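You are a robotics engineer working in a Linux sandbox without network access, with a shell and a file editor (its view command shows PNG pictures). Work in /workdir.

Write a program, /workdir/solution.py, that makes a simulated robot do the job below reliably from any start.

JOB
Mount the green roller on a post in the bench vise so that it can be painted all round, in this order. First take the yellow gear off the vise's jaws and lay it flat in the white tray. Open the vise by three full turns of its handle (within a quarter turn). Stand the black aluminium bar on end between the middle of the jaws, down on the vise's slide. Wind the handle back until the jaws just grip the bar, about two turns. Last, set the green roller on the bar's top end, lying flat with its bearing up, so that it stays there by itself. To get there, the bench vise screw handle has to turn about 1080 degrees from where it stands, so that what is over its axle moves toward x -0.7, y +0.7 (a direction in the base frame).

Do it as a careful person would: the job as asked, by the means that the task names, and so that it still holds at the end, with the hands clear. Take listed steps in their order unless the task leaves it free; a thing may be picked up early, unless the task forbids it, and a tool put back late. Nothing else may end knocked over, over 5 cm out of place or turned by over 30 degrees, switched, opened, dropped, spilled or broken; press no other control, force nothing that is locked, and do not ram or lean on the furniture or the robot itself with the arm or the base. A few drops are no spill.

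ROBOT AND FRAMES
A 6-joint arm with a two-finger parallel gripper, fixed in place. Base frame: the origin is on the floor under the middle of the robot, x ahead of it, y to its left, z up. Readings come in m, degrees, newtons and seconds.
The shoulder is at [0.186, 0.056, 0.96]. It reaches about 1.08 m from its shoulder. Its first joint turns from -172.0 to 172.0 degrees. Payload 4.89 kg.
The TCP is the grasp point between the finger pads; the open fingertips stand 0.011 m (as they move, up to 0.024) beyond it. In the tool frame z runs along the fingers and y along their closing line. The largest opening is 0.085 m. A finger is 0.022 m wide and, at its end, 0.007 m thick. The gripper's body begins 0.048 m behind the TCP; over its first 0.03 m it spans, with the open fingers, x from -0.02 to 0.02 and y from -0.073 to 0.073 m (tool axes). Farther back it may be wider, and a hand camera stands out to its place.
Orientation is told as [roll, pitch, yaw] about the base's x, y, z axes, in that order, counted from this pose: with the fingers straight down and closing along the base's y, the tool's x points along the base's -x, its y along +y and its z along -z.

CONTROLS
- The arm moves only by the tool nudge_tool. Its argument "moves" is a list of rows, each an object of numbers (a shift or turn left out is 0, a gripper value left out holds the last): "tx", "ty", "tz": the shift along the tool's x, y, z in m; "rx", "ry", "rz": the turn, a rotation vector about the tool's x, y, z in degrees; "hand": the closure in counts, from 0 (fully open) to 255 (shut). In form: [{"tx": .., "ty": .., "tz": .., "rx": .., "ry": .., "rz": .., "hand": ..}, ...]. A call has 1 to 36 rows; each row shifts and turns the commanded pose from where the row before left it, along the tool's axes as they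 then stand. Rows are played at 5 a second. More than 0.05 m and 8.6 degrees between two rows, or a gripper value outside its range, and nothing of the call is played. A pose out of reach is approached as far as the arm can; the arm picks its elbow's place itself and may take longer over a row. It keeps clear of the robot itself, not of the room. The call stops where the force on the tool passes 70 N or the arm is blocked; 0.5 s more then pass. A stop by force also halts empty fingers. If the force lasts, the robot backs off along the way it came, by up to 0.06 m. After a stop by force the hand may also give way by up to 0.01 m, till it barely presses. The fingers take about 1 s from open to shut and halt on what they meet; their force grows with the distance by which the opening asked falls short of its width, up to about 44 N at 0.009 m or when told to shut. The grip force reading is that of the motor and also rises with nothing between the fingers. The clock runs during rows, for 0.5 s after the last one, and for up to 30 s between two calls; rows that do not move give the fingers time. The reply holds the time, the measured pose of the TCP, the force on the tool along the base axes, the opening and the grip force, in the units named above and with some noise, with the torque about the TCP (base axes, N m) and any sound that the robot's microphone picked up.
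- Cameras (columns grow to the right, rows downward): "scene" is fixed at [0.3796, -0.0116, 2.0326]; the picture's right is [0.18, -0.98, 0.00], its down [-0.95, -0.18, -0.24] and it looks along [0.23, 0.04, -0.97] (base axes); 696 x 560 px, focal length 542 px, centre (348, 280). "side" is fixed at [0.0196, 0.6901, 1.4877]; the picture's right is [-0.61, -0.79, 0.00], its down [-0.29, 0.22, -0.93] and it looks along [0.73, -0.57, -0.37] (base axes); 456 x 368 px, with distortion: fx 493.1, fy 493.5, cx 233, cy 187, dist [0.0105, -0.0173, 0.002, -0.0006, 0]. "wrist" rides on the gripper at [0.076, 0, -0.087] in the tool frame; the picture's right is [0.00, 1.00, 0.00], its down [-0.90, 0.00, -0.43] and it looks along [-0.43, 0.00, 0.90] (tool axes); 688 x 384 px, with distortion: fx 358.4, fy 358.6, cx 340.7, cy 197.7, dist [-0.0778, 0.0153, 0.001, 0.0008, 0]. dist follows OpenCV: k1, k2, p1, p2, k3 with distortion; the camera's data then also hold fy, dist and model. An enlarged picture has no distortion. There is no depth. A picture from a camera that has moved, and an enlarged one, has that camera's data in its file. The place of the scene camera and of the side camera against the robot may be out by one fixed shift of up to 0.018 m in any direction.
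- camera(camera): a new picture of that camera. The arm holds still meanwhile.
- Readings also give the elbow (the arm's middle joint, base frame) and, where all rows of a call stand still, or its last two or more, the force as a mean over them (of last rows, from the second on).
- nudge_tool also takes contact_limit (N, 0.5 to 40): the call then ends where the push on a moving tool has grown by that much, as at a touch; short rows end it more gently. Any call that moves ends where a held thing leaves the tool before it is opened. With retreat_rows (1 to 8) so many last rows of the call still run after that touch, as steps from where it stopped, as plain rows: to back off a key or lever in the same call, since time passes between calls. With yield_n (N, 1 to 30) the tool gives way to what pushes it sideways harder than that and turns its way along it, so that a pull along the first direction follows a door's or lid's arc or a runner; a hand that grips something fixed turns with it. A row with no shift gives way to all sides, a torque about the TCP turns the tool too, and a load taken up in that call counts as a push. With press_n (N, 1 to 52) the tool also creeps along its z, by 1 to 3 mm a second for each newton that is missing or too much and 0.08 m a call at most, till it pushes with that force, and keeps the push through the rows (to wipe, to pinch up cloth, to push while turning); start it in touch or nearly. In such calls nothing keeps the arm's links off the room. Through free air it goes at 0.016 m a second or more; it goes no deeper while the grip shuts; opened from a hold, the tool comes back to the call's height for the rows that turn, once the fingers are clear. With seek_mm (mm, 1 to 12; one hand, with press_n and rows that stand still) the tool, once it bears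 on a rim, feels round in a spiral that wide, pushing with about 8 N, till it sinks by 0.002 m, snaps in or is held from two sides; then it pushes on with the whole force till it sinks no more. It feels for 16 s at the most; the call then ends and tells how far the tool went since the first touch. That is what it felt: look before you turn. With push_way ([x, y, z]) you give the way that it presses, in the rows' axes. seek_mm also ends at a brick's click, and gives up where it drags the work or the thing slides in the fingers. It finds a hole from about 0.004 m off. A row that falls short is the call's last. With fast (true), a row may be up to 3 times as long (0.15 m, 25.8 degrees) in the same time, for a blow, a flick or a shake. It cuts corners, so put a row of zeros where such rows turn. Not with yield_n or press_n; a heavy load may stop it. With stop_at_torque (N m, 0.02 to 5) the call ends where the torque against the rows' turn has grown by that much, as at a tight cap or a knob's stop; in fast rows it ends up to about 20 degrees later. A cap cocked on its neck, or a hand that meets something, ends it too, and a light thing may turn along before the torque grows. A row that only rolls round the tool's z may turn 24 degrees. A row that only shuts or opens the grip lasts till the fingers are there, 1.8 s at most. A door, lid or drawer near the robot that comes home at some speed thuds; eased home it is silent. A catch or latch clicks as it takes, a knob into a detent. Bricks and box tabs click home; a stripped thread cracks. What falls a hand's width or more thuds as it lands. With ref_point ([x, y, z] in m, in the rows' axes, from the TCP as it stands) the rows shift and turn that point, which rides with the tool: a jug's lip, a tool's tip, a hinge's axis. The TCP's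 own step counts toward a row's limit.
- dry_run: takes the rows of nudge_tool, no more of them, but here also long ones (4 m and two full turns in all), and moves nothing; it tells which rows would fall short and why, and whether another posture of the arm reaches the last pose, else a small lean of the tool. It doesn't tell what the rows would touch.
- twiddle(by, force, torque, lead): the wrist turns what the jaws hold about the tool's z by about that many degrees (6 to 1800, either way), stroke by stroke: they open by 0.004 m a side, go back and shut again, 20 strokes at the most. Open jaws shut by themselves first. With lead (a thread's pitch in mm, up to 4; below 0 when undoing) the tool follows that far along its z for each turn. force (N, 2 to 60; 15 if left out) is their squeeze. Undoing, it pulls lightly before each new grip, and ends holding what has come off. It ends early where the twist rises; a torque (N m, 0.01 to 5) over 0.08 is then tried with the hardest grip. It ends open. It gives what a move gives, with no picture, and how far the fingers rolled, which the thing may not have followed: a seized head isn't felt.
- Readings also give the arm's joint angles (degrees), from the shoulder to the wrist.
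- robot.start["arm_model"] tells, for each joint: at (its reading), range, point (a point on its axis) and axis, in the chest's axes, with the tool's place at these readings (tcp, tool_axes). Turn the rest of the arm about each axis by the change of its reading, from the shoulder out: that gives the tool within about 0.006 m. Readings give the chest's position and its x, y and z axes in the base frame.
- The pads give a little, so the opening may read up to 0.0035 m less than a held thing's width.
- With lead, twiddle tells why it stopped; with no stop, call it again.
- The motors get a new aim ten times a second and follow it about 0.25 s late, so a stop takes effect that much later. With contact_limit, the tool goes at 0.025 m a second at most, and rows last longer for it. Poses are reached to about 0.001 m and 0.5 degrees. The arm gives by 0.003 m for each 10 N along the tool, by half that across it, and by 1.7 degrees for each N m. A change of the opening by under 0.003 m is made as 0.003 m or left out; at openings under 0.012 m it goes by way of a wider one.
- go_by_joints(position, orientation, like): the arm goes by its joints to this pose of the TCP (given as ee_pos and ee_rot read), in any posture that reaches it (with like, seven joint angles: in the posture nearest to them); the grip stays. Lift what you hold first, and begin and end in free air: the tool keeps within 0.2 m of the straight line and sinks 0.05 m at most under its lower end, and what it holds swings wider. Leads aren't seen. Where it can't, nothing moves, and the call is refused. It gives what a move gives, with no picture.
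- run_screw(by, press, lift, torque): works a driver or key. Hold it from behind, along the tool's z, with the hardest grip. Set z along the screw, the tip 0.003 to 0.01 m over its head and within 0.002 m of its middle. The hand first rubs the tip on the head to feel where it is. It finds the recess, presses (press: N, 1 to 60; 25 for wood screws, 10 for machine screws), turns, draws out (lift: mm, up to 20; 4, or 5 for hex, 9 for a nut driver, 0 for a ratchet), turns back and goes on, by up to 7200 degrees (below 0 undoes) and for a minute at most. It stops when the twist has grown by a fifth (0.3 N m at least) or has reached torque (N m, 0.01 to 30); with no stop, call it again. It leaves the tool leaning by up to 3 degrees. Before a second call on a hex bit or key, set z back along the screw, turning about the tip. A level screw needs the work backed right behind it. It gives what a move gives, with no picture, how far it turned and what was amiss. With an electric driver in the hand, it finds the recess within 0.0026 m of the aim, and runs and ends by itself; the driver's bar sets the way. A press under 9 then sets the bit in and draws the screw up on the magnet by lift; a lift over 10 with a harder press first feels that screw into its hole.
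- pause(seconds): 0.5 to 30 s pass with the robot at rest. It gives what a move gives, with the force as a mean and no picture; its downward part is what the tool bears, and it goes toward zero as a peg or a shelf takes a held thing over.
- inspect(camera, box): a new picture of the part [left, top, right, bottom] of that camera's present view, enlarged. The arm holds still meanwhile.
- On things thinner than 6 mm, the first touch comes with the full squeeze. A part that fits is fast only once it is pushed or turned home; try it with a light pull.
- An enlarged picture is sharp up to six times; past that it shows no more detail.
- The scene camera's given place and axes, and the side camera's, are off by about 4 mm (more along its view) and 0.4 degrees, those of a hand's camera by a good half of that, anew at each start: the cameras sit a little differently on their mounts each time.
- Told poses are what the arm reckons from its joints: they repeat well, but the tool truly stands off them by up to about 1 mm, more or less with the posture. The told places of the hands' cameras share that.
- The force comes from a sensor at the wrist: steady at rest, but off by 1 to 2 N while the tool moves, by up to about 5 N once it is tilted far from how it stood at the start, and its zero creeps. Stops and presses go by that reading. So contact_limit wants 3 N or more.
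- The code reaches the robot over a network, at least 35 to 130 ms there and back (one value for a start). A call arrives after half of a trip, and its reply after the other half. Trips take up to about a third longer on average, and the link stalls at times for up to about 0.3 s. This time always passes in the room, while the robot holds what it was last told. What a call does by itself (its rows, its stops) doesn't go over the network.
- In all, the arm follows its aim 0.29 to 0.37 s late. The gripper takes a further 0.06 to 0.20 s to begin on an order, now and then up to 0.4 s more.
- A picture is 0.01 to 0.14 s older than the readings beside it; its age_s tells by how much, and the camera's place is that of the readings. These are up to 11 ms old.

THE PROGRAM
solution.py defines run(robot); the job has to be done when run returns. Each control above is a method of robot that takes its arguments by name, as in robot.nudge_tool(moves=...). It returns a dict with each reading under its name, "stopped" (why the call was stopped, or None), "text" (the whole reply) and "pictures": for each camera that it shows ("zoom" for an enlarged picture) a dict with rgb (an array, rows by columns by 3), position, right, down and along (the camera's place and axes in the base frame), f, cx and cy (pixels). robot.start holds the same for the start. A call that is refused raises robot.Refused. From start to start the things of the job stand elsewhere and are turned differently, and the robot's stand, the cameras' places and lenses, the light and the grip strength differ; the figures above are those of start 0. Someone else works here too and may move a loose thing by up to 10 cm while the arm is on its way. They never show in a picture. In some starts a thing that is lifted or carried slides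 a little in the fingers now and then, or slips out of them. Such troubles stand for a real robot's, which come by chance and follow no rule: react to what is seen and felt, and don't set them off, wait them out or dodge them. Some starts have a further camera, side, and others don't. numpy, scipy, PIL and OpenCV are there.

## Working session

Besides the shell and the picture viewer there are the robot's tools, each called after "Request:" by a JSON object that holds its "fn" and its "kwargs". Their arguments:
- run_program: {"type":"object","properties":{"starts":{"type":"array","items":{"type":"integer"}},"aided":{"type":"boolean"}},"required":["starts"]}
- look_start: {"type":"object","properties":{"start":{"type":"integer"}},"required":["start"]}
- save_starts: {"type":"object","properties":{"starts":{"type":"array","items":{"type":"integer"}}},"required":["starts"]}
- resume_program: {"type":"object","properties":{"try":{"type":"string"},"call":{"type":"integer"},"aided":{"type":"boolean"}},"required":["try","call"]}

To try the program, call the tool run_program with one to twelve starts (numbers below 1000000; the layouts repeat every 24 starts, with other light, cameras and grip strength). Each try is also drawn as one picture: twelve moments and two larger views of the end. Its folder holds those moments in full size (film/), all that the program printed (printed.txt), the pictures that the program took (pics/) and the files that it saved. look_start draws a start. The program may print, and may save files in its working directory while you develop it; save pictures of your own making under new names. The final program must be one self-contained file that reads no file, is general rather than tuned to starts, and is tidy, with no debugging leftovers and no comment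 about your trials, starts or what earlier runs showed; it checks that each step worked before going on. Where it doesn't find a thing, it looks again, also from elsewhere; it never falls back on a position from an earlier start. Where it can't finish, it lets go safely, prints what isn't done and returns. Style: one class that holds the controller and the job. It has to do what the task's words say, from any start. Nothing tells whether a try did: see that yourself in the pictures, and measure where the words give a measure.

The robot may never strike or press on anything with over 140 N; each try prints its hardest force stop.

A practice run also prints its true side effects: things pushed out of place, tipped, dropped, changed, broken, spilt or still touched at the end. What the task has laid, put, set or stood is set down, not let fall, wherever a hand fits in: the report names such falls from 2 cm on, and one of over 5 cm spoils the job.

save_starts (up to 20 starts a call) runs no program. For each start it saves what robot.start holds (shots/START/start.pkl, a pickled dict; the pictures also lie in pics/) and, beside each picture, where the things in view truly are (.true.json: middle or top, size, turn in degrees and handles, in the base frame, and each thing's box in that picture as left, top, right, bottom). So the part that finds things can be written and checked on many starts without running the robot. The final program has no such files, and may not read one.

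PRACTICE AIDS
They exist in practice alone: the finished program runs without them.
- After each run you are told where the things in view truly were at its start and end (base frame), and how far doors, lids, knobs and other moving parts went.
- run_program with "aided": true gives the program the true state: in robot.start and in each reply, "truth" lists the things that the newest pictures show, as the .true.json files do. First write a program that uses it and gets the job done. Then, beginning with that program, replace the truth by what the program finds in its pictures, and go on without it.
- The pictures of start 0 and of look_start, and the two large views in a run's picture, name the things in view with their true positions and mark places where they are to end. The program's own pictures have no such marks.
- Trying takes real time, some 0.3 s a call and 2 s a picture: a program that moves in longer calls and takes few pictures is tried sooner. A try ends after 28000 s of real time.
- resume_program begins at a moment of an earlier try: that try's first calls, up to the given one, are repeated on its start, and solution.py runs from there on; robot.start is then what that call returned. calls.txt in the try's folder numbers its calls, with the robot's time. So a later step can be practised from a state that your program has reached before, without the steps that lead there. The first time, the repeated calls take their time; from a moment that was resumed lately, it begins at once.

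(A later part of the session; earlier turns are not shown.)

```bash
cd /workdir && ls -la . src dev && cat src/a_head.py src/b_geom.py
```

```text
.:
total 52
drwxr-xr-x  9 agent agent 4096 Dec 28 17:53 .
drwxr-xr-x 22 root  root  4096 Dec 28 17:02 ..
drwxr-xr-x  2 agent agent 4096 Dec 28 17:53 dev
drwxr-xr-x  2 agent agent 4096 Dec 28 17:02 pics
drwxr-xr-x  4 agent agent 4096 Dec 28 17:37 runs
drwxr-xr-x 46 agent agent 4096 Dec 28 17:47 shots
-rw-r--r--  1 agent agent 6196 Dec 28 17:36 solution.py
drwxr-xr-x  2 agent agent 4096 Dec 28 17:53 src
drwxr-xr-x  3 agent agent 4096 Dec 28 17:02 start0
-rw-r--r--  1 agent agent  630 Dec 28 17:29 summ.py
-rw-r--r--  1 agent agent 1262 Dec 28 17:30 summ2.py
drwxr-xr-x  2 agent agent 4096 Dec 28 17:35 v

dev:
total 68
drwxr-xr-x 2 agent agent 4096 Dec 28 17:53 .
drwxr-xr-x 9 agent agent 4096 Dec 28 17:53 ..
-rw-r--r-- 1 agent agent  424 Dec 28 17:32 chk.py
-rw-r--r-- 1 agent agent 4537 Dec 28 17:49 dims.py
-rw-r--r-- 1 agent agent  914 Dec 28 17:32 e1.py
-rw-r--r-- 1 agent agent 1887 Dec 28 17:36 e2.py
-rw-r--r-- 1 agent agent 1018 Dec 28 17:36 fake.py
-rw-r--r-- 1 agent agent 2579 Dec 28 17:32 helper.py
-rw-r--r-- 1 agent agent 2265 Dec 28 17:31 kin.py
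-rw-r--r-- 1 agent agent 1730 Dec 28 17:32 kin_only.py
-rw-r--r-- 1 agent agent 2056 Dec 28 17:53 offl.py
-rw-r--r-- 1 agent agent 1903 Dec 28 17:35 ov.py
-rw-r--r-- 1 agent agent  490 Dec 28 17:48 s3.py
-rw-r--r-- 1 agent agent 1872 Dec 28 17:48 t2.py
-rw-r--r-- 1 agent agent 1717 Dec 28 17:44 tri.py
-rw-r--r-- 1 agent agent 1955 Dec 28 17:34 vis.py

src:
total 40
drwxr-xr-x 2 agent agent  4096 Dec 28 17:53 .
drwxr-xr-x 9 agent agent  4096 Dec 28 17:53 ..
-rw-r--r-- 1 agent agent  3676 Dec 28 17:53 a_head.py
-rw-r--r-- 1 agent agent 11912 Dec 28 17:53 b_geom.py
-rw-r--r-- 1 agent agent  3661 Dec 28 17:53 c_motion.py
-rw-r--r-- 1 agent agent  9492 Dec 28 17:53 d_plan.py
"""Mount the green roller on a post in the bench vise.

Poses are 4 x 4 matrices in the vise frame: its origin lies on the floor under the
middle of the fixed jaw's face, x runs along the screw toward the handle, y toward
the back of the bench and z up.  Lengths are in m and angles in degrees.
"""
import itertools

import cv2
import numpy as np
from scipy.ndimage import map_coordinates
from scipy.optimize import least_squares
from scipy.spatial.transform import Rotation


class ViseJob:
    """The controller and the job."""

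    # The arm.
    UPPER_ARM, FOREARM, SIDE_STEP, WRIST, TOOL = 0.425, 0.392, 0.134, 0.100, 0.242
    JOINTS = [0, 1, 3, 4, 5, 6]
    JOINT_LOW = np.array([-160.0, -25.0, 9.0, -60.0, 14.0, -171.0])
    JOINT_HIGH = np.array([160.0, 105.0, 152.0, 265.0, 160.0, 171.0])
    FINGERS_DOWN = np.diag([-1.0, 1.0, -1.0, 1.0])
    FULL_OPENING = 0.085

    # The vise and the things.
    BENCH_Z, SLIDE_Z, AXLE_Z, JAW_Z = 0.885, 0.965, 0.970, 1.042
    PITCH = 0.004
    HANDLE_X = 0.071
    HANDLE_LENGTH, HANDLE_RADIUS, CRANK_RADIUS = 0.140, 0.0045, 0.075
    BAR_LENGTH, BAR_WIDTH = 0.120, 0.020
    GEAR_RADIUS, GEAR_DISC, GEAR_HEIGHT, HUB_RADIUS = 0.026, 0.008, 0.018, 0.009
    ROLLER_RADIUS, ROLLER_HEIGHT, BEARING_TOP = 0.025, 0.016, 0.022
    TRAY_HALF, TRAY_HEIGHT, TRAY_FLOOR = np.array([0.065, 0.055]), 0.040, 0.004
    WIDTH = {"gear": 2 * HUB_RADIUS, "bar": BAR_WIDTH, "roller": 2 * ROLLER_RADIUS}

    # What stands fixed round the vise, as (name, lowest corner, highest corner).
    FIXTURES = [
        ("bench", (-1.10, -0.056, 0.0), (0.055, 0.70, BENCH_Z)),
        ("vise", (-0.125, -0.055, BENCH_Z), (0.023, 0.055, 0.925)),
        ("vise", (-0.138, -0.030, 0.920), (-0.018, 0.030, 0.983)),
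        ("vise", (-0.080, -0.030, 0.970), (-0.025, 0.030, 1.036)),
        ("vise", (-0.040, -0.030, 1.010), (0.0, 0.030, JAW_Z)),
        ("vise", (-0.0055, -0.045, 1.017), (0.0, 0.045, JAW_Z)),
        ("printer", (-0.400, 0.0825, BENCH_Z), (-0.070, 0.55, 0.926)),
        ("printer", (-0.310, 0.078, 0.920), (-0.165, 0.14, 0.942)),
        ("printer", (-0.365, 0.115, 0.920), (-0.110, 0.38, 0.980)),
        ("printer", (-0.490, 0.230, BENCH_Z), (0.010, 0.45, 1.36)),
        ("printer", (-1.00, 0.085, BENCH_Z), (-0.541, 0.55, 1.48)),
        ("printer", (-0.550, 0.100, 1.33), (-0.470, 0.55, 1.42)),
        ("chair", (-0.75, -0.57, 0.0), (-0.31, -0.42, 0.96)),
        ("chair", (-0.75, -0.50, 0.0), (-0.28, 0.0, 0.58)),
        ("floor", (0.05, -0.15, 0.0), (0.80, 0.70, 0.68)),
        ("wall", (-1.50, -1.50, 0.0), (-1.08, 0.70, 2.5)),
        ("wall", (-1.50, 0.60, 0.0), (1.50, 0.90, 2.5)),
    ]
    # The parts that the screw moves, with x counted from the moving jaw's face.
    SLIDING_PARTS = [
        ("vise", (-0.2175, -0.017, 0.929), (0.020, 0.017, SLIDE_Z)),
        ("vise", (0.0, -0.045, 1.017), (0.0055, 0.045, JAW_Z)),
        ("vise", (0.0, -0.030, 1.005), (0.042, 0.030, JAW_Z)),
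        ("vise", (0.016, -0.030, 0.918), (0.058, 0.030, 1.010)),
        ("vise", (0.050, -0.022, 0.948), (0.084, 0.022, 0.992)),
    ]

    def __init__(self, robot):
        self.robot = robot
        self.reading = robot.start
        self.shoulder = np.add(robot.start["chest position"], robot.start["arm_model"]["point"][0])
        self.vise = np.eye(4)       # the vise frame in the base frame
        self.jaw_gap = 0.016
        self.handle_angle = 0.0     # from hanging down, rising as the vise opens
        self.things = {}            # name: pose of the middle of its underside (bar: of its middle)
        self.held = None            # (name, its pose in the tool frame)
        self.random = np.random.default_rng(0)

    # ------------------------------------------------------------------ geometry

    @staticmethod
    def turn(axis, degrees):
        """Turns about x (0), y (1) or z (2); an array of angles gives a stack of poses."""
        angle = np.radians(degrees)
        pose = np.tile(np.eye(4), np.shape(angle) + (1, 1))
        i, j = (axis + 1) % 3, (axis + 2) % 3
        pose[..., i, i] = pose[..., j, j] = np.cos(angle)
        pose[..., j, i] = np.sin(angle)
        pose[..., i, j] = -np.sin(angle)
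        return pose

    @staticmethod
    def shift(x=0.0, y=0.0, z=0.0):
        """A shift; arrays give a stack of poses."""
        step = np.stack(np.broadcast_arrays(x, y, z), -1)
        pose = np.tile(np.eye(4), step.shape[:-1] + (1, 1))
        pose[..., :3, 3] = step
        return pose

    @staticmethod
    def apply(pose, points):
        return np.asarray(points) @ np.swapaxes(pose[..., :3, :3], -1, -2) + pose[..., None, :3, 3]

    @staticmethod
    def wrap(degrees, period=360.0):
        return (degrees + period / 2) % period - period / 2

    @staticmethod
    def yaw(pose, axis=0):
        return np.degrees(np.arctan2(pose[..., 1, axis], pose[..., 0, axis]))

    @staticmethod
    def difference(a, b):
        """The shift and the rotation vector that lead from pose a to pose b, in a's axes."""
        step = np.linalg.inv(a) @ b
        return step[..., :3, 3], Rotation.from_matrix(step[..., :3, :3]).as_rotvec(degrees=True)

    def attitude(self, heading, tilt):
        """Level fingers that lean from straight down toward the camera's side, which faces `heading`."""
        return self.turn(2, np.add(heading, 180.0)) @ self.turn(1, tilt) @ self.FINGERS_DOWN

    def line(self, corners, step=0.02, turn_step=6.0):
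        """Poses along straight lines through the corners, without the first."""
        poses = []
        for a, b in zip(corners, corners[1:]):
            move, spin = self.difference(a, b)
            count = int(max(np.linalg.norm(move) / step, np.linalg.norm(spin) / turn_step)) + 1
            share = np.linspace(0, 1, count + 1)[1:, None]
            part = self.shift(*(share * move).T)
            part[:, :3, :3] = Rotation.from_rotvec(share * spin, degrees=True).as_matrix()
            poses.extend(a @ part)
        return np.array(poses)

    # ---------------------------------------------------------------- kinematics

    @property
    def tool_in_base(self):
        roll, pitch, yaw = self.reading["ee_rot"]
        return (self.shift(*self.reading["ee_pos"]) @ self.turn(2, yaw) @ self.turn(1, pitch)
                @ self.turn(0, roll) @ self.FINGERS_DOWN)

    @property
    def tool(self):
        return np.linalg.inv(self.vise) @ self.tool_in_base

    @property
    def joints(self):
        return np.array(self.reading["joint angles"], float)[self.JOINTS]

    @property
    def arm_base(self):
        return np.linalg.inv(self.vise) @ self.shift(*self.shoulder)

    def links(self, joints):
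        """The frames of upper arm, forearm, first and second wrist link, and of the tool."""
        q = np.moveaxis(np.asarray(joints, float), -1, 0)
        upper = self.arm_base @ self.turn(2, q[0]) @ self.turn(1, q[1])
        fore = upper @ self.shift(z=self.UPPER_ARM) @ self.turn(1, q[2])
        wrist = fore @ self.shift(y=self.SIDE_STEP, z=self.FOREARM) @ self.turn(1, -q[3])
        hand = wrist @ self.shift(self.WRIST) @ self.turn(0, 90 - q[4])
        tool = hand @ self.shift(z=-self.TOOL) @ self.turn(2, -q[5]) @ self.FINGERS_DOWN
        return upper, fore, wrist, hand, tool

    def solve_joints(self, poses):
        """Joint angles (elbow up) for tool poses, and whether each can be reached."""
        tool = np.linalg.inv(self.arm_base) @ poses
        x, y = np.moveaxis(tool[..., :2, 3] - self.TOOL * tool[..., :2, 2], -1, 0)
        side = np.arcsin(np.minimum(self.SIDE_STEP / np.hypot(x, y), 1))
        swing = self.wrap(np.degrees(np.arctan2(y, x) - side))
        hand = self.turn(2, -swing) @ tool @ self.FINGERS_DOWN @ self.shift(z=self.TOOL)
        pitch = np.degrees(np.arctan2(hand[..., 0, 2], hand[..., 2, 2]))
        bend = np.degrees(np.arcsin(np.clip(hand[..., 1, 2], -1, 1)))
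        roll = -self.yaw(self.turn(0, bend) @ self.turn(1, -pitch) @ hand)
        ahead = hand[..., 0, 3] - self.WRIST * np.cos(np.radians(pitch))
        up = hand[..., 2, 3] + self.WRIST * np.sin(np.radians(pitch))
        a, b = self.UPPER_ARM, self.FOREARM
        elbow = np.arccos(np.clip((ahead ** 2 + up ** 2 - a * a - b * b) / (2 * a * b), -1, 1))
        lean = np.degrees(np.arctan2(ahead, up) - np.arctan2(b * np.sin(elbow), a + b * np.cos(elbow)))
        elbow = np.degrees(elbow)
        q = np.stack([swing, lean, elbow, (lean + elbow - pitch + 76) % 360 - 76, bend + 90, roll], -1)
        return q, ((q > self.JOINT_LOW) & (q < self.JOINT_HIGH)).all(-1)

    # ---------------------------------------------------------------- collisions

    @staticmethod
    def beads(rods):
        """Rows of (x, y, z, radius) that fill rods given as (end, end, radius)."""
        rows = []
        for a, b, radius in rods:
            count = int(np.linalg.norm(np.subtract(b, a)) / max(1.2 * radius, 0.006)) + 2
            rows.append(np.c_[np.linspace(a, b, count), np.full(count, radius)])
        return np.vstack(rows)

    @staticmethod
    def fingertip(opening):
        """How far the fingertips stand beyond the TCP."""
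        return 0.024 - 0.013 * ((opening - 0.009) / 0.076) ** 2

    def hand_beads(self, opening):
        """The fingers, their links, the body and the camera, in the tool frame."""
        y, tip = opening / 2, self.fingertip(opening)
        knuckle = (0.056 + min(0.007, 0.16 * opening), -0.064 - 0.3 * opening)
        rods = [((x, y + 0.0035, tip - 0.0035), (x, y + 0.0035, tip - 0.034), 0.0035)
                for x in (-0.0075, 0, 0.0075)]
        for s in (-1, 1):
            rods += [((0.0045 * s, y + 0.0095, tip - 0.010), (0.0045 * s, y + 0.0095, tip - 0.036), 0.0035),
                     ((0.008 * s, y + 0.008, tip - 0.046), (0.008 * s, y + 0.022, tip - 0.054), 0.0075),
                     ((0.007 * s, y + 0.022, tip - 0.054), (0.007 * s, *knuckle), 0.008),
                     ((0.013 * s, y + 0.007, tip - 0.044), (0.013 * s, 0.013, -0.080), 0.007)]
        rods += [((0, *knuckle), (0, 0.030, -0.095), 0.012), ((0, 0.012, -0.064), (0, 0.024, -0.085), 0.017)]
        finger = self.beads(rods)
        body = self.beads([((0, 0, -0.125), (0, 0, -0.20), 0.046),
                           ((-0.048, -0.022, -0.089), (-0.048, 0.022, -0.089), 0.011),
                           ((-0.045, -0.020, -0.113), (-0.045, 0.020, -0.113), 0.016),
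                           ((0.081, -0.005, -0.100), (0.081, 0.005, -0.100), 0.024)])
        return np.vstack([finger, finger * (1, -1, 1, 1), body])

    def thing_beads(self, name):
        if name == "bar":
            end = self.BAR_LENGTH / 2 - 0.005
            return self.beads([((-end, y, z), (end, y, z), 0.006)
                               for y in (-0.005, 0.005) for z in (-0.005, 0.005)])
        radius, half = {"gear": (self.GEAR_RADIUS, self.GEAR_DISC / 2),
                        "roller": (self.ROLLER_RADIUS, self.ROLLER_HEIGHT / 2)}[name]
        ring = self.apply(self.turn(2, np.arange(0, 360, 20)), [(radius - half, 0, half)])[:, 0]
        return np.c_[np.vstack([ring, (0, 0, half)]), np.full(len(ring) + 1, half)]

    def arm_beads(self, frames):
        """The beads of each arm link for the frames that `links` gives, with room to spare."""
        side = self.SIDE_STEP
        shapes = [[((0, side, 0), (0, side, self.UPPER_ARM), 0.072)],
                  [((0, side, 0), (0, 0, 0), 0.075), ((0, 0.007, 0), (0, 0.007, self.FOREARM), 0.058)],
                  [((0, -side - 0.01, 0), (0, 0, 0), 0.06), ((-0.02, 0, 0), (self.WRIST, 0, 0), 0.06)],
                  [((0, 0, 0.02), (0, 0, -0.06), 0.058)]]
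        return [self.place(frame, self.beads(rods)) for frame, rods in zip(frames, shapes)]

    def place(self, poses, beads):
        points = self.apply(poses, beads[:, :3])
        return np.concatenate([points, np.broadcast_to(beads[:, 3:], points.shape[:-1] + (1,))], -1)

    def obstacles(self, skip=()):
        """Boxes as (pose, lowest corner, highest corner)."""
        boxes = [(name, np.eye(4), low, high) for name, low, high in self.FIXTURES]
        boxes += [(name, self.shift(self.jaw_gap), low, high) for name, low, high in self.SLIDING_PARTS]
        handle = self.shift(self.jaw_gap + self.HANDLE_X, 0, self.AXLE_Z) @ self.turn(0, self.handle_angle)
        boxes.append(("handle", handle, (-0.008, -0.008, -self.HANDLE_LENGTH - 0.005), (0.008, 0.008, 0.025)))
        for name, pose in self.things.items():
            if name == "tray":
                (x, y), top, wall = self.TRAY_HALF, self.TRAY_HEIGHT, 0.004
                boxes += [(name, pose @ self.turn(2, angle), (a - wall, -b, 0), (a, b, top))
                          for angle, a, b in ((0, x, y), (90, y, x), (180, x, y), (270, y, x))]
            elif name == "bar":
                half = np.array([self.BAR_LENGTH, self.BAR_WIDTH, self.BAR_WIDTH]) / 2
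                boxes.append((name, pose, -half, half))
            else:
                radius, top = {"gear": (self.GEAR_RADIUS, self.GEAR_HEIGHT),
                               "roller": (self.ROLLER_RADIUS, self.BEARING_TOP)}[name]
                boxes += [(name, pose @ self.turn(2, angle), (-radius, -0.6 * radius, 0), (radius, 0.6 * radius, top))
                          for angle in (0, 60, 120)]
        return [box[1:] for box in boxes if box[0] not in skip]

    def distance(self, beads, skip=()):
        """How far each set of beads stays from the obstacles (0.1 at most)."""
        nearest = np.full(beads.shape[:-1], 0.1)
        points, radii = beads[..., :3], beads[..., 3]
        for pose, low, high in self.obstacles(skip):
            local = (points - pose[:3, 3]) @ pose[:3, :3]
            outside = local - np.clip(local, low, high)
            nearest = np.minimum(nearest, np.sqrt(np.einsum("...i,...i", outside, outside)) - radii)
        return nearest.min(-1)

    def clearance(self, joints, opening, held=None, skip=()):
        """How far arm, hand and load stay from the room and from the robot's own body."""
        frames = self.links(joints)
        hand = self.hand_beads(opening)
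        if held:
            hand = np.vstack([hand, self.place(held[1], self.thing_beads(held[0]))])
            skip = (*skip, held[0])
        arm = self.arm_beads(frames)
        room = self.distance(np.concatenate([*arm, self.place(frames[-1], hand)], -2), skip)
        ball = self.place(frames[-1], np.array([(0, 0, -0.045, 0.085), (0.07, 0, -0.10, 0.035)]))
        column = self.place(self.arm_base + 0 * frames[0], self.beads([((0, 0, 0), (0, 0, -0.3), 0.12)]))
        body = np.concatenate([arm[0], arm[1], column], -2)
        apart = np.linalg.norm(ball[..., :, None, :3] - body[..., None, :, :3], axis=-1)
        own = (apart - ball[..., :, None, 3] - body[..., None, :, 3]).min((-1, -2))
        return np.minimum(room, own + 0.02)

    def room_at(self, poses, opening, held=None, skip=()):
        """The clearance at tool poses; -1 where they are out of reach."""
        joints, reached = self.solve_joints(poses)
        room = np.full(reached.shape, -1.0)
        if reached.any():
            room[reached] = self.clearance(joints[reached], opening, held, skip)
        return room

    def room_along(self, poses, opening, held=None, skip=()):
        """The least clearance along a path; -1 if the arm cannot follow it smoothly."""
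        joints, reached = self.solve_joints(poses)
        if not reached.all() or (len(poses) > 1 and np.abs(np.diff(joints, axis=0)).max() > 30):
            return -1.0
        return self.clearance(joints, opening, held, skip).min()
```

```bash
cd /workdir && cat src/c_motion.py src/d_plan.py dev/offl.py
```

```text
    # -------------------------------------------------------------------- motion

    @property
    def opening(self):
        return float(np.clip(self.reading["finger_gap"], 0, self.FULL_OPENING))

    def play(self, poses, **options):
        """Lead the tool through the poses; gives the reason if it was stopped."""
        for first in range(0, len(poses), 36):
            part = np.concatenate([[self.tool], poses[first:first + 36]])
            steps = np.hstack(self.difference(part[:-1], part[1:]))
            rows = [dict(zip(("tx", "ty", "tz", "rx", "ry", "rz"), map(float, step))) for step in steps]
            self.reading = self.robot.nudge_tool(moves=rows, **options)
            if self.reading["stopped"]:
                return self.reading["stopped"]
        return None

    def move(self, *corners, step=0.02, **options):
        return self.play(self.line([self.tool, *corners], step), **options)

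    def set_hand(self, opening):
        counts = int(round(255 * (1 - np.clip(opening / self.FULL_OPENING, 0, 1))))
        self.reading = self.robot.nudge_tool(moves=[{"hand": counts}, {"hand": counts}])

    def force(self):
        """The force on the resting tool."""
        self.reading = self.robot.pause(seconds=0.5)
        return self.vise[:3, :3].T @ self.reading["contact_force"]

    def joint_path(self, corners, step, turn_step):
        """Joint angles along straight lines in joint space, with short steps of the tool."""
        path = []
        for a, b in zip(corners, corners[1:]):
            poses = self.links(np.linspace(a, b, 21))[-1]
            move, spin = (np.linalg.norm(part, axis=1).max() for part in self.difference(poses[:-1], poses[1:]))
            count = int(20 * max(move / step, spin / turn_step)) + 1
            path.extend(np.linspace(a, b, count + 1)[1:])

    def route(self, goal):
        """Corners in joint space that lead through free air to the goal's joint angles."""
        start = self.joints
        ends = self.clearance(np.array([start, goal]), self.opening, self.held)

        def free(corners):
            path = self.joint_path(corners, 0.015, 6.0)
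            points = self.links(path)[-1][:, :3, 3]
            needed = np.minimum(0.03, np.minimum(
                ends[0] - 0.003 + 0.15 * np.linalg.norm(points - self.tool[:3, 3], axis=1),
                ends[1] - 0.003 + 0.15 * np.linalg.norm(points - points[-1], axis=1)))
            return (self.clearance(path, self.opening, self.held) > needed).all()

        if free([start, goal]):
            return [start, goal]
        for attempt in range(300):
            shares = [0.5] if attempt < 4 else np.sort(self.random.uniform(-0.2, 1.2, 2).clip(0, 1))
            vias = [start + share * (goal - start) - (0, 8 + 8 * (attempt % 4), 0, 0, 0, 0)
                    + self.random.normal(0, min(30, attempt / 3), 6) * (0.5, 0.5, 1, 1, 1, 1) for share in shares]
            corners = [start, *np.clip(vias, self.JOINT_LOW, self.JOINT_HIGH), goal]
            if free(corners):
                return corners
        raise RuntimeError("found no free way for the arm")

    def travel(self, pose):
        """Go to the pose through free air."""
        goal, reached = self.solve_joints(pose)
        if not reached:
            raise RuntimeError("a pose is out of reach")
        for _ in range(3):
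            stopped = self.play(self.links(self.joint_path(self.route(goal), 0.04, 7.5))[-1])
            if not stopped and np.linalg.norm(self.difference(self.tool, pose)[0]) < 0.005:
                return
        raise RuntimeError(f"the arm did not get through ({stopped})")

    # ------------------------------------------------------------ grips and ways

    def grip_opening(self, name, spare):
        return min(self.WIDTH[name] + 2 * spare, self.FULL_OPENING)

    def pinch(self, name, point, heading, tilt):
        """Tool poses whose pads close round `point` with their lowest corner level with it."""
        tip, lean = self.fingertip(self.WIDTH[name]), np.radians(tilt)
        drop = tip * np.cos(lean) + 0.011 * np.abs(np.sin(lean))
        ahead = (tip - 0.005) * np.sin(lean) - 0.006 * np.clip(np.divide(tilt, 45), -1, 1) * np.cos(lean)
        angle = np.radians(heading)
        return (self.shift(point[..., 0] - ahead * np.cos(angle), point[..., 1] - ahead * np.sin(angle),
                           point[..., 2] + drop) @ self.attitude(heading, tilt))

    def viewpoint(self, grasp):
        """From where the hand looks at a thing before it takes it."""
        return self.shift(z=0.035) @ grasp @ self.shift(z=-0.06)

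    def carry_path(self, start, end, held, spin):
        """A low way for a load between two tool poses, on which it turns by `spin` about the vertical.

        The load goes along a straight line as seen from above, and no higher than it must.
        """
        name, grip = held
        opening = self.WIDTH[name]
        first, last = (start @ grip)[:3, 3], (end @ grip)[:3, 3]
        tip_over = self.difference(start, self.turn(2, -spin) @ end)[1]
        count = int(max(np.linalg.norm(last - first) / 0.02, (abs(spin) + np.linalg.norm(tip_over)) / 6)) + 3
        share = np.linspace(0, 1, count)
        poses = np.tile(np.eye(4), (count, 1, 1))
        poses[:, :3, :3] = start[:3, :3] @ Rotation.from_rotvec(share[:, None] * tip_over, degrees=True).as_matrix()
        poses = self.turn(2, share * spin) @ poses
        track = first + share[:, None] * (last - first)
        poses[:, :2, 3] = track[:, :2] - (poses @ grip)[:, :2, 3]
        poses[:, 2, 3] = -(poses @ grip)[:, 2, 3]
        if np.abs(np.diff(self.solve_joints(self.shift(z=track[:, 2]) @ poses)[0], axis=0)).max() > 60:
            return None
        beads = np.vstack([self.hand_beads(opening), self.place(grip, self.thing_beads(name))])
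        beads = self.place(poses, beads)
        height = np.full(count, 1.25)
        sinking = np.ones(count, bool)
        while sinking.any():
            lower = beads[sinking] + (height[sinking, None, None] - 0.012) * np.array([0, 0, 1, 0])
            sinking[sinking] = self.distance(lower, (name,)) > 0.014
            height[sinking] -= 0.012
        height[[0, -1]] = np.maximum(height[[0, -1]], (first[2], last[2]))
        steps = np.abs(np.arange(count) - np.arange(count)[:, None])
        height = (height - 0.018 * np.maximum(steps - 1, 0)).max(1)
        poses = self.shift(z=height) @ poses
        return poses if self.room_along(poses, opening, held) > 0.004 else None

    def rate(self, poses, name, spare, skip=()):
        """The cost of standing at tool poses with the fingers round a thing: infinite if they cannot."""
        opening, skip = self.grip_opening(name, spare), (name, *skip)
        room = self.room_at(poses, opening, skip=(*skip, "bench"))
        fits = room > 0.001
        for lift, needed in ((0.0, 0.0), (0.015, 0.001), (0.035, 0.001)):
            fits[fits] = self.room_at(self.shift(z=lift) @ poses[fits], opening, skip=skip) > needed
        joints = self.solve_joints(poses)[0]
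        to_limit = np.minimum(joints - self.JOINT_LOW, self.JOINT_HIGH - joints)
        cost = 4 * np.exp(-room.clip(0) / 0.004) + 2 * np.exp(-to_limit.clip(0) / 6).sum(-1)
        return np.where(fits, cost, np.inf)

    def rate_grasps(self, poses, name):
        cost = self.rate(poses, name, 0.003)
        fits = np.isfinite(cost)
        views = self.viewpoint(poses[fits])
        smooth = np.abs(self.solve_joints(views)[0] - self.solve_joints(poses[fits])[0]).max(-1) < 90
        fits[fits] = smooth & (self.room_at(views, self.FULL_OPENING) > 0.012)
        steepness = -(poses[:, 2, :3] @ (-0.43, 0, 0.90))
        return np.where(fits, cost + 3 * (1 - steepness), np.inf)

    def choose(self, name, pairs):
        """The cheapest (cost, grasp, release) that has a way between: (grasp, release, spin)."""
        ranked = []
        for cost, grasp, release in pairs:
            a, b = self.solve_joints(np.array([grasp, release]))[0]
            ranked.append((cost + np.abs(a - b)[3:].sum() / 120, grasp, release))
        for _, grasp, release in sorted(ranked, key=lambda entry: entry[0])[:40]:
            held = (name, np.linalg.inv(grasp) @ self.things[name])
            if self.way(grasp, release, held) is not None:
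                return grasp, release
        return None

    def way(self, start, end, held):
        """The carry path that turns the short way round if it can, else the long way."""
        spin = self.wrap(self.yaw(end, 1) - self.yaw(start, 1))
        path = self.carry_path(start, end, held, spin)
        if path is None and abs(spin) > 60:
            path = self.carry_path(start, end, held, spin - np.copysign(360, spin))
        return path

    def plan_disc(self, name, spots, spot_costs):
        """How to take the gear or the roller so that it can be laid flat at one of the spots."""
        lift = np.array([0, 0, self.GEAR_DISC + 0.001 if name == "gear" else 0.002])
        headings = np.arange(0, 360, 7.5)
        pairs = []
        for tilt in (-20, -10, 0, 10, 20, 28, 35, 41, 46, 51, 56, 61):
            grasps = self.pinch(name, self.things[name][:3, 3] + lift, headings, tilt)
            releases = self.pinch(name, spots[:, None] + lift, headings, tilt)
            take = self.rate_grasps(grasps, name)
            leave = (self.rate(releases, name, 0.004) + spot_costs[:, None]).ravel()
            releases = releases.reshape(-1, 4, 4)
            pairs += [(take[i] + leave[j] + abs(tilt) / 60, grasps[i], releases[j])
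                      for i in np.argsort(take)[:12] for j in np.argsort(leave)[:12]
                      if np.isfinite(take[i] + leave[j])]
        return self.choose(name, pairs)

    def tray_spots(self):
        """Places for the gear on the tray's floor, and the cost of each for lying near a wall."""
        free = self.TRAY_HALF - self.GEAR_RADIUS - 0.010
        shares = np.array(list(itertools.product((-1, -0.5, 0, 0.5, 1), repeat=2)))
        spots = np.c_[shares * free, np.full(len(shares), self.TRAY_FLOOR)]
        return self.apply(self.things["tray"], spots), 1.5 * (shares ** 2).sum(1)

    def bar_grasps(self, offsets, tilts):
        """Grasps of the lying bar as (poses, heading of the bar's far end, tilts, costs)."""
        bar = self.things["bar"]
        end, facing, offset, tilt, height = np.array(list(itertools.product(
            (0, 180), (0, 180), offsets, tilts, (0.002, 0.008)))).T
        toward = self.yaw(bar) + end
        points = bar[:3, 3] - offset[:, None] * self.turn(2, toward)[:, :3, 0]
        points[:, 2] += height - self.BAR_WIDTH / 2
        poses = self.pinch("bar", points, toward + facing, tilt)
        return poses, toward, self.rate_grasps(poses, "bar") + 200 * height

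    def standing_bar(self, heading):
        """The bar's pose on the slide, its x axis down and its z axis toward `heading`."""
        middle = self.shift(self.jaw_gap / 2, 0, self.SLIDE_Z + self.BAR_LENGTH / 2)
        return middle @ self.turn(2, heading) @ self.turn(1, 90)

    def plan_bar(self):
        """How to take the lying bar by one end so that it can be stood between the jaws."""
        grasps, toward, take = self.bar_grasps((0.034, 0.042), np.arange(-50, 61, 10))
        lying = self.shift(*self.things["bar"][:3, 3]) @ self.turn(2, toward)
        pairs = []
        for heading, across in ((90, 0), (270, 0), (0, 2), (180, 2)):
            releases = self.standing_bar(heading) @ np.linalg.inv(lying) @ grasps
            cost = take + self.rate(releases, "bar", 0.006) + across
            pairs += [(cost[i], grasps[i], releases[i]) for i in np.flatnonzero(np.isfinite(cost))]
        return self.choose("bar", pairs)

    def crank_poses(self, attitude, angles, jaw_gaps, back=0.0):
        """Tool poses that put the shut fingertips just through the plane in which the handle turns."""
        angles = np.radians(angles)
        tips = self.shift(jaw_gaps + self.HANDLE_X - 0.015 + back, self.CRANK_RADIUS * np.sin(angles),
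                          self.AXLE_Z - self.CRANK_RADIUS * np.cos(angles))
        return tips @ attitude @ self.shift(z=-self.fingertip(0))

    def plan_crank(self):
        """The attitude, nearest to square on, in which the fingers can go all round the axle."""
        options = [(np.hypot(heading, tilt - 78) + abs(roll) / 15,
                    self.attitude(180 + heading, tilt) @ self.turn(2, roll))
                   for heading in range(-40, 21, 10) for tilt in (85, 75, 65, 55) for roll in (0, 90, -90, 180)]
        angles = np.arange(0, 361, 15)
        for _, attitude in sorted(options, key=lambda option: option[0]):
            rings = [self.crank_poses(attitude, angles, self.jaw_gap, back) for back in (0.0, 0.04, 0.08)]
            joints = self.solve_joints(np.array(rings))[0]
            if (joints[..., 4].min() > 22 and np.ptp(joints[..., 5]) < 120
                    and min(self.room_along(ring, 0.0, skip=("handle",)) for ring in rings) > 0.006):
                return attitude
        raise RuntimeError("the hand cannot go round the handle's axle")

import pickle,json,sys,time
src=''.join(open(f'/workdir/src/{n}.py').read() for n in ('a_head','b_geom','c_motion','d_plan'))
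exec(src)
np.set_printoptions(precision=3,suppress=True,linewidth=200)
class Rb: pass
def make(i):
    r=Rb(); r.start=pickle.load(open(f'/workdir/shots/{i}/start.pkl','rb')); d={x['name']:x for x in json.load(open(f'/workdir/shots/{i}/pics/000_scene.true.json'))['things']}
    j=ViseJob(r); h=d['bench vise screw handle']; yaw=np.degrees(np.arctan2(h['axis'][1],h['axis'][0]))
    j.vise=j.shift(*h['pivot'][:2])@j.turn(2,yaw)@j.shift(-0.0823); I=np.linalg.inv(j.vise)
    P=lambda p,z,y:I@j.shift(p[0],p[1],z)@j.turn(2,y)
    j.things={'gear':P(d['printed gear']['centre'],1.042,0),'roller':P(d['printed roller']['centre'],.885,0),'bar':P(d['profile offcut']['centre'],.895,d['profile offcut']['yaw']),'tray':P(d['flake tray']['top'],.885,d['flake tray']['yaw']+90)}
    return j
def desc(j,T,op,skip):
    tilt=np.degrees(np.arctan2(T[2,0],-T[2,2])); q=j.solve_joints(T)[0]
    return f'h{j.wrap(j.yaw(T,1)+90):5.0f} t{tilt:4.0f} q{q.round().astype(int)} c{1000*j.clearance(q,op,skip=skip):4.0f}'
if __name__=='__main__':
  for i in map(int,sys.argv[1:]) if sys.argv[1:] else range(24):
    j=make(i); t=time.time()
    assert abs(j.links(j.joints)[-1]-j.tool).max()<0.003 and abs(j.solve_joints(j.tool)[0]-j.joints).max()<.3
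    def show(n,p):
        global t
        print(i,n,None if p is None else desc(j,p[0],j.WIDTH[n]+.006,(n,'bench'))+' -> '+desc(j,p[1],j.WIDTH[n]+.008,(n,'bench')),f'{time.time()-t:.1f}s'); t=time.time()
    p=j.plan_disc('gear',*j.tray_spots()); show('gear',p)
    j.things['gear']=j.things['tray']@j.shift(z=.004)
    try:
        A=j.plan_crank(); print(i,'crank',A[:3,2],A[:3,0],j.solve_joints(j.crank_poses(A,0,j.jaw_gap))[0].round(),f'{time.time()-t:.1f}s')
    except RuntimeError as e: print(i,e)
    t=time.time(); j.jaw_gap=.028; show('bar',j.plan_bar())
    j.jaw_gap=.02; j.things['bar']=j.standing_bar(90)
    show('roller',j.plan_disc('roller',np.array([[.01,0,1.085]]),np.zeros(1)))
```

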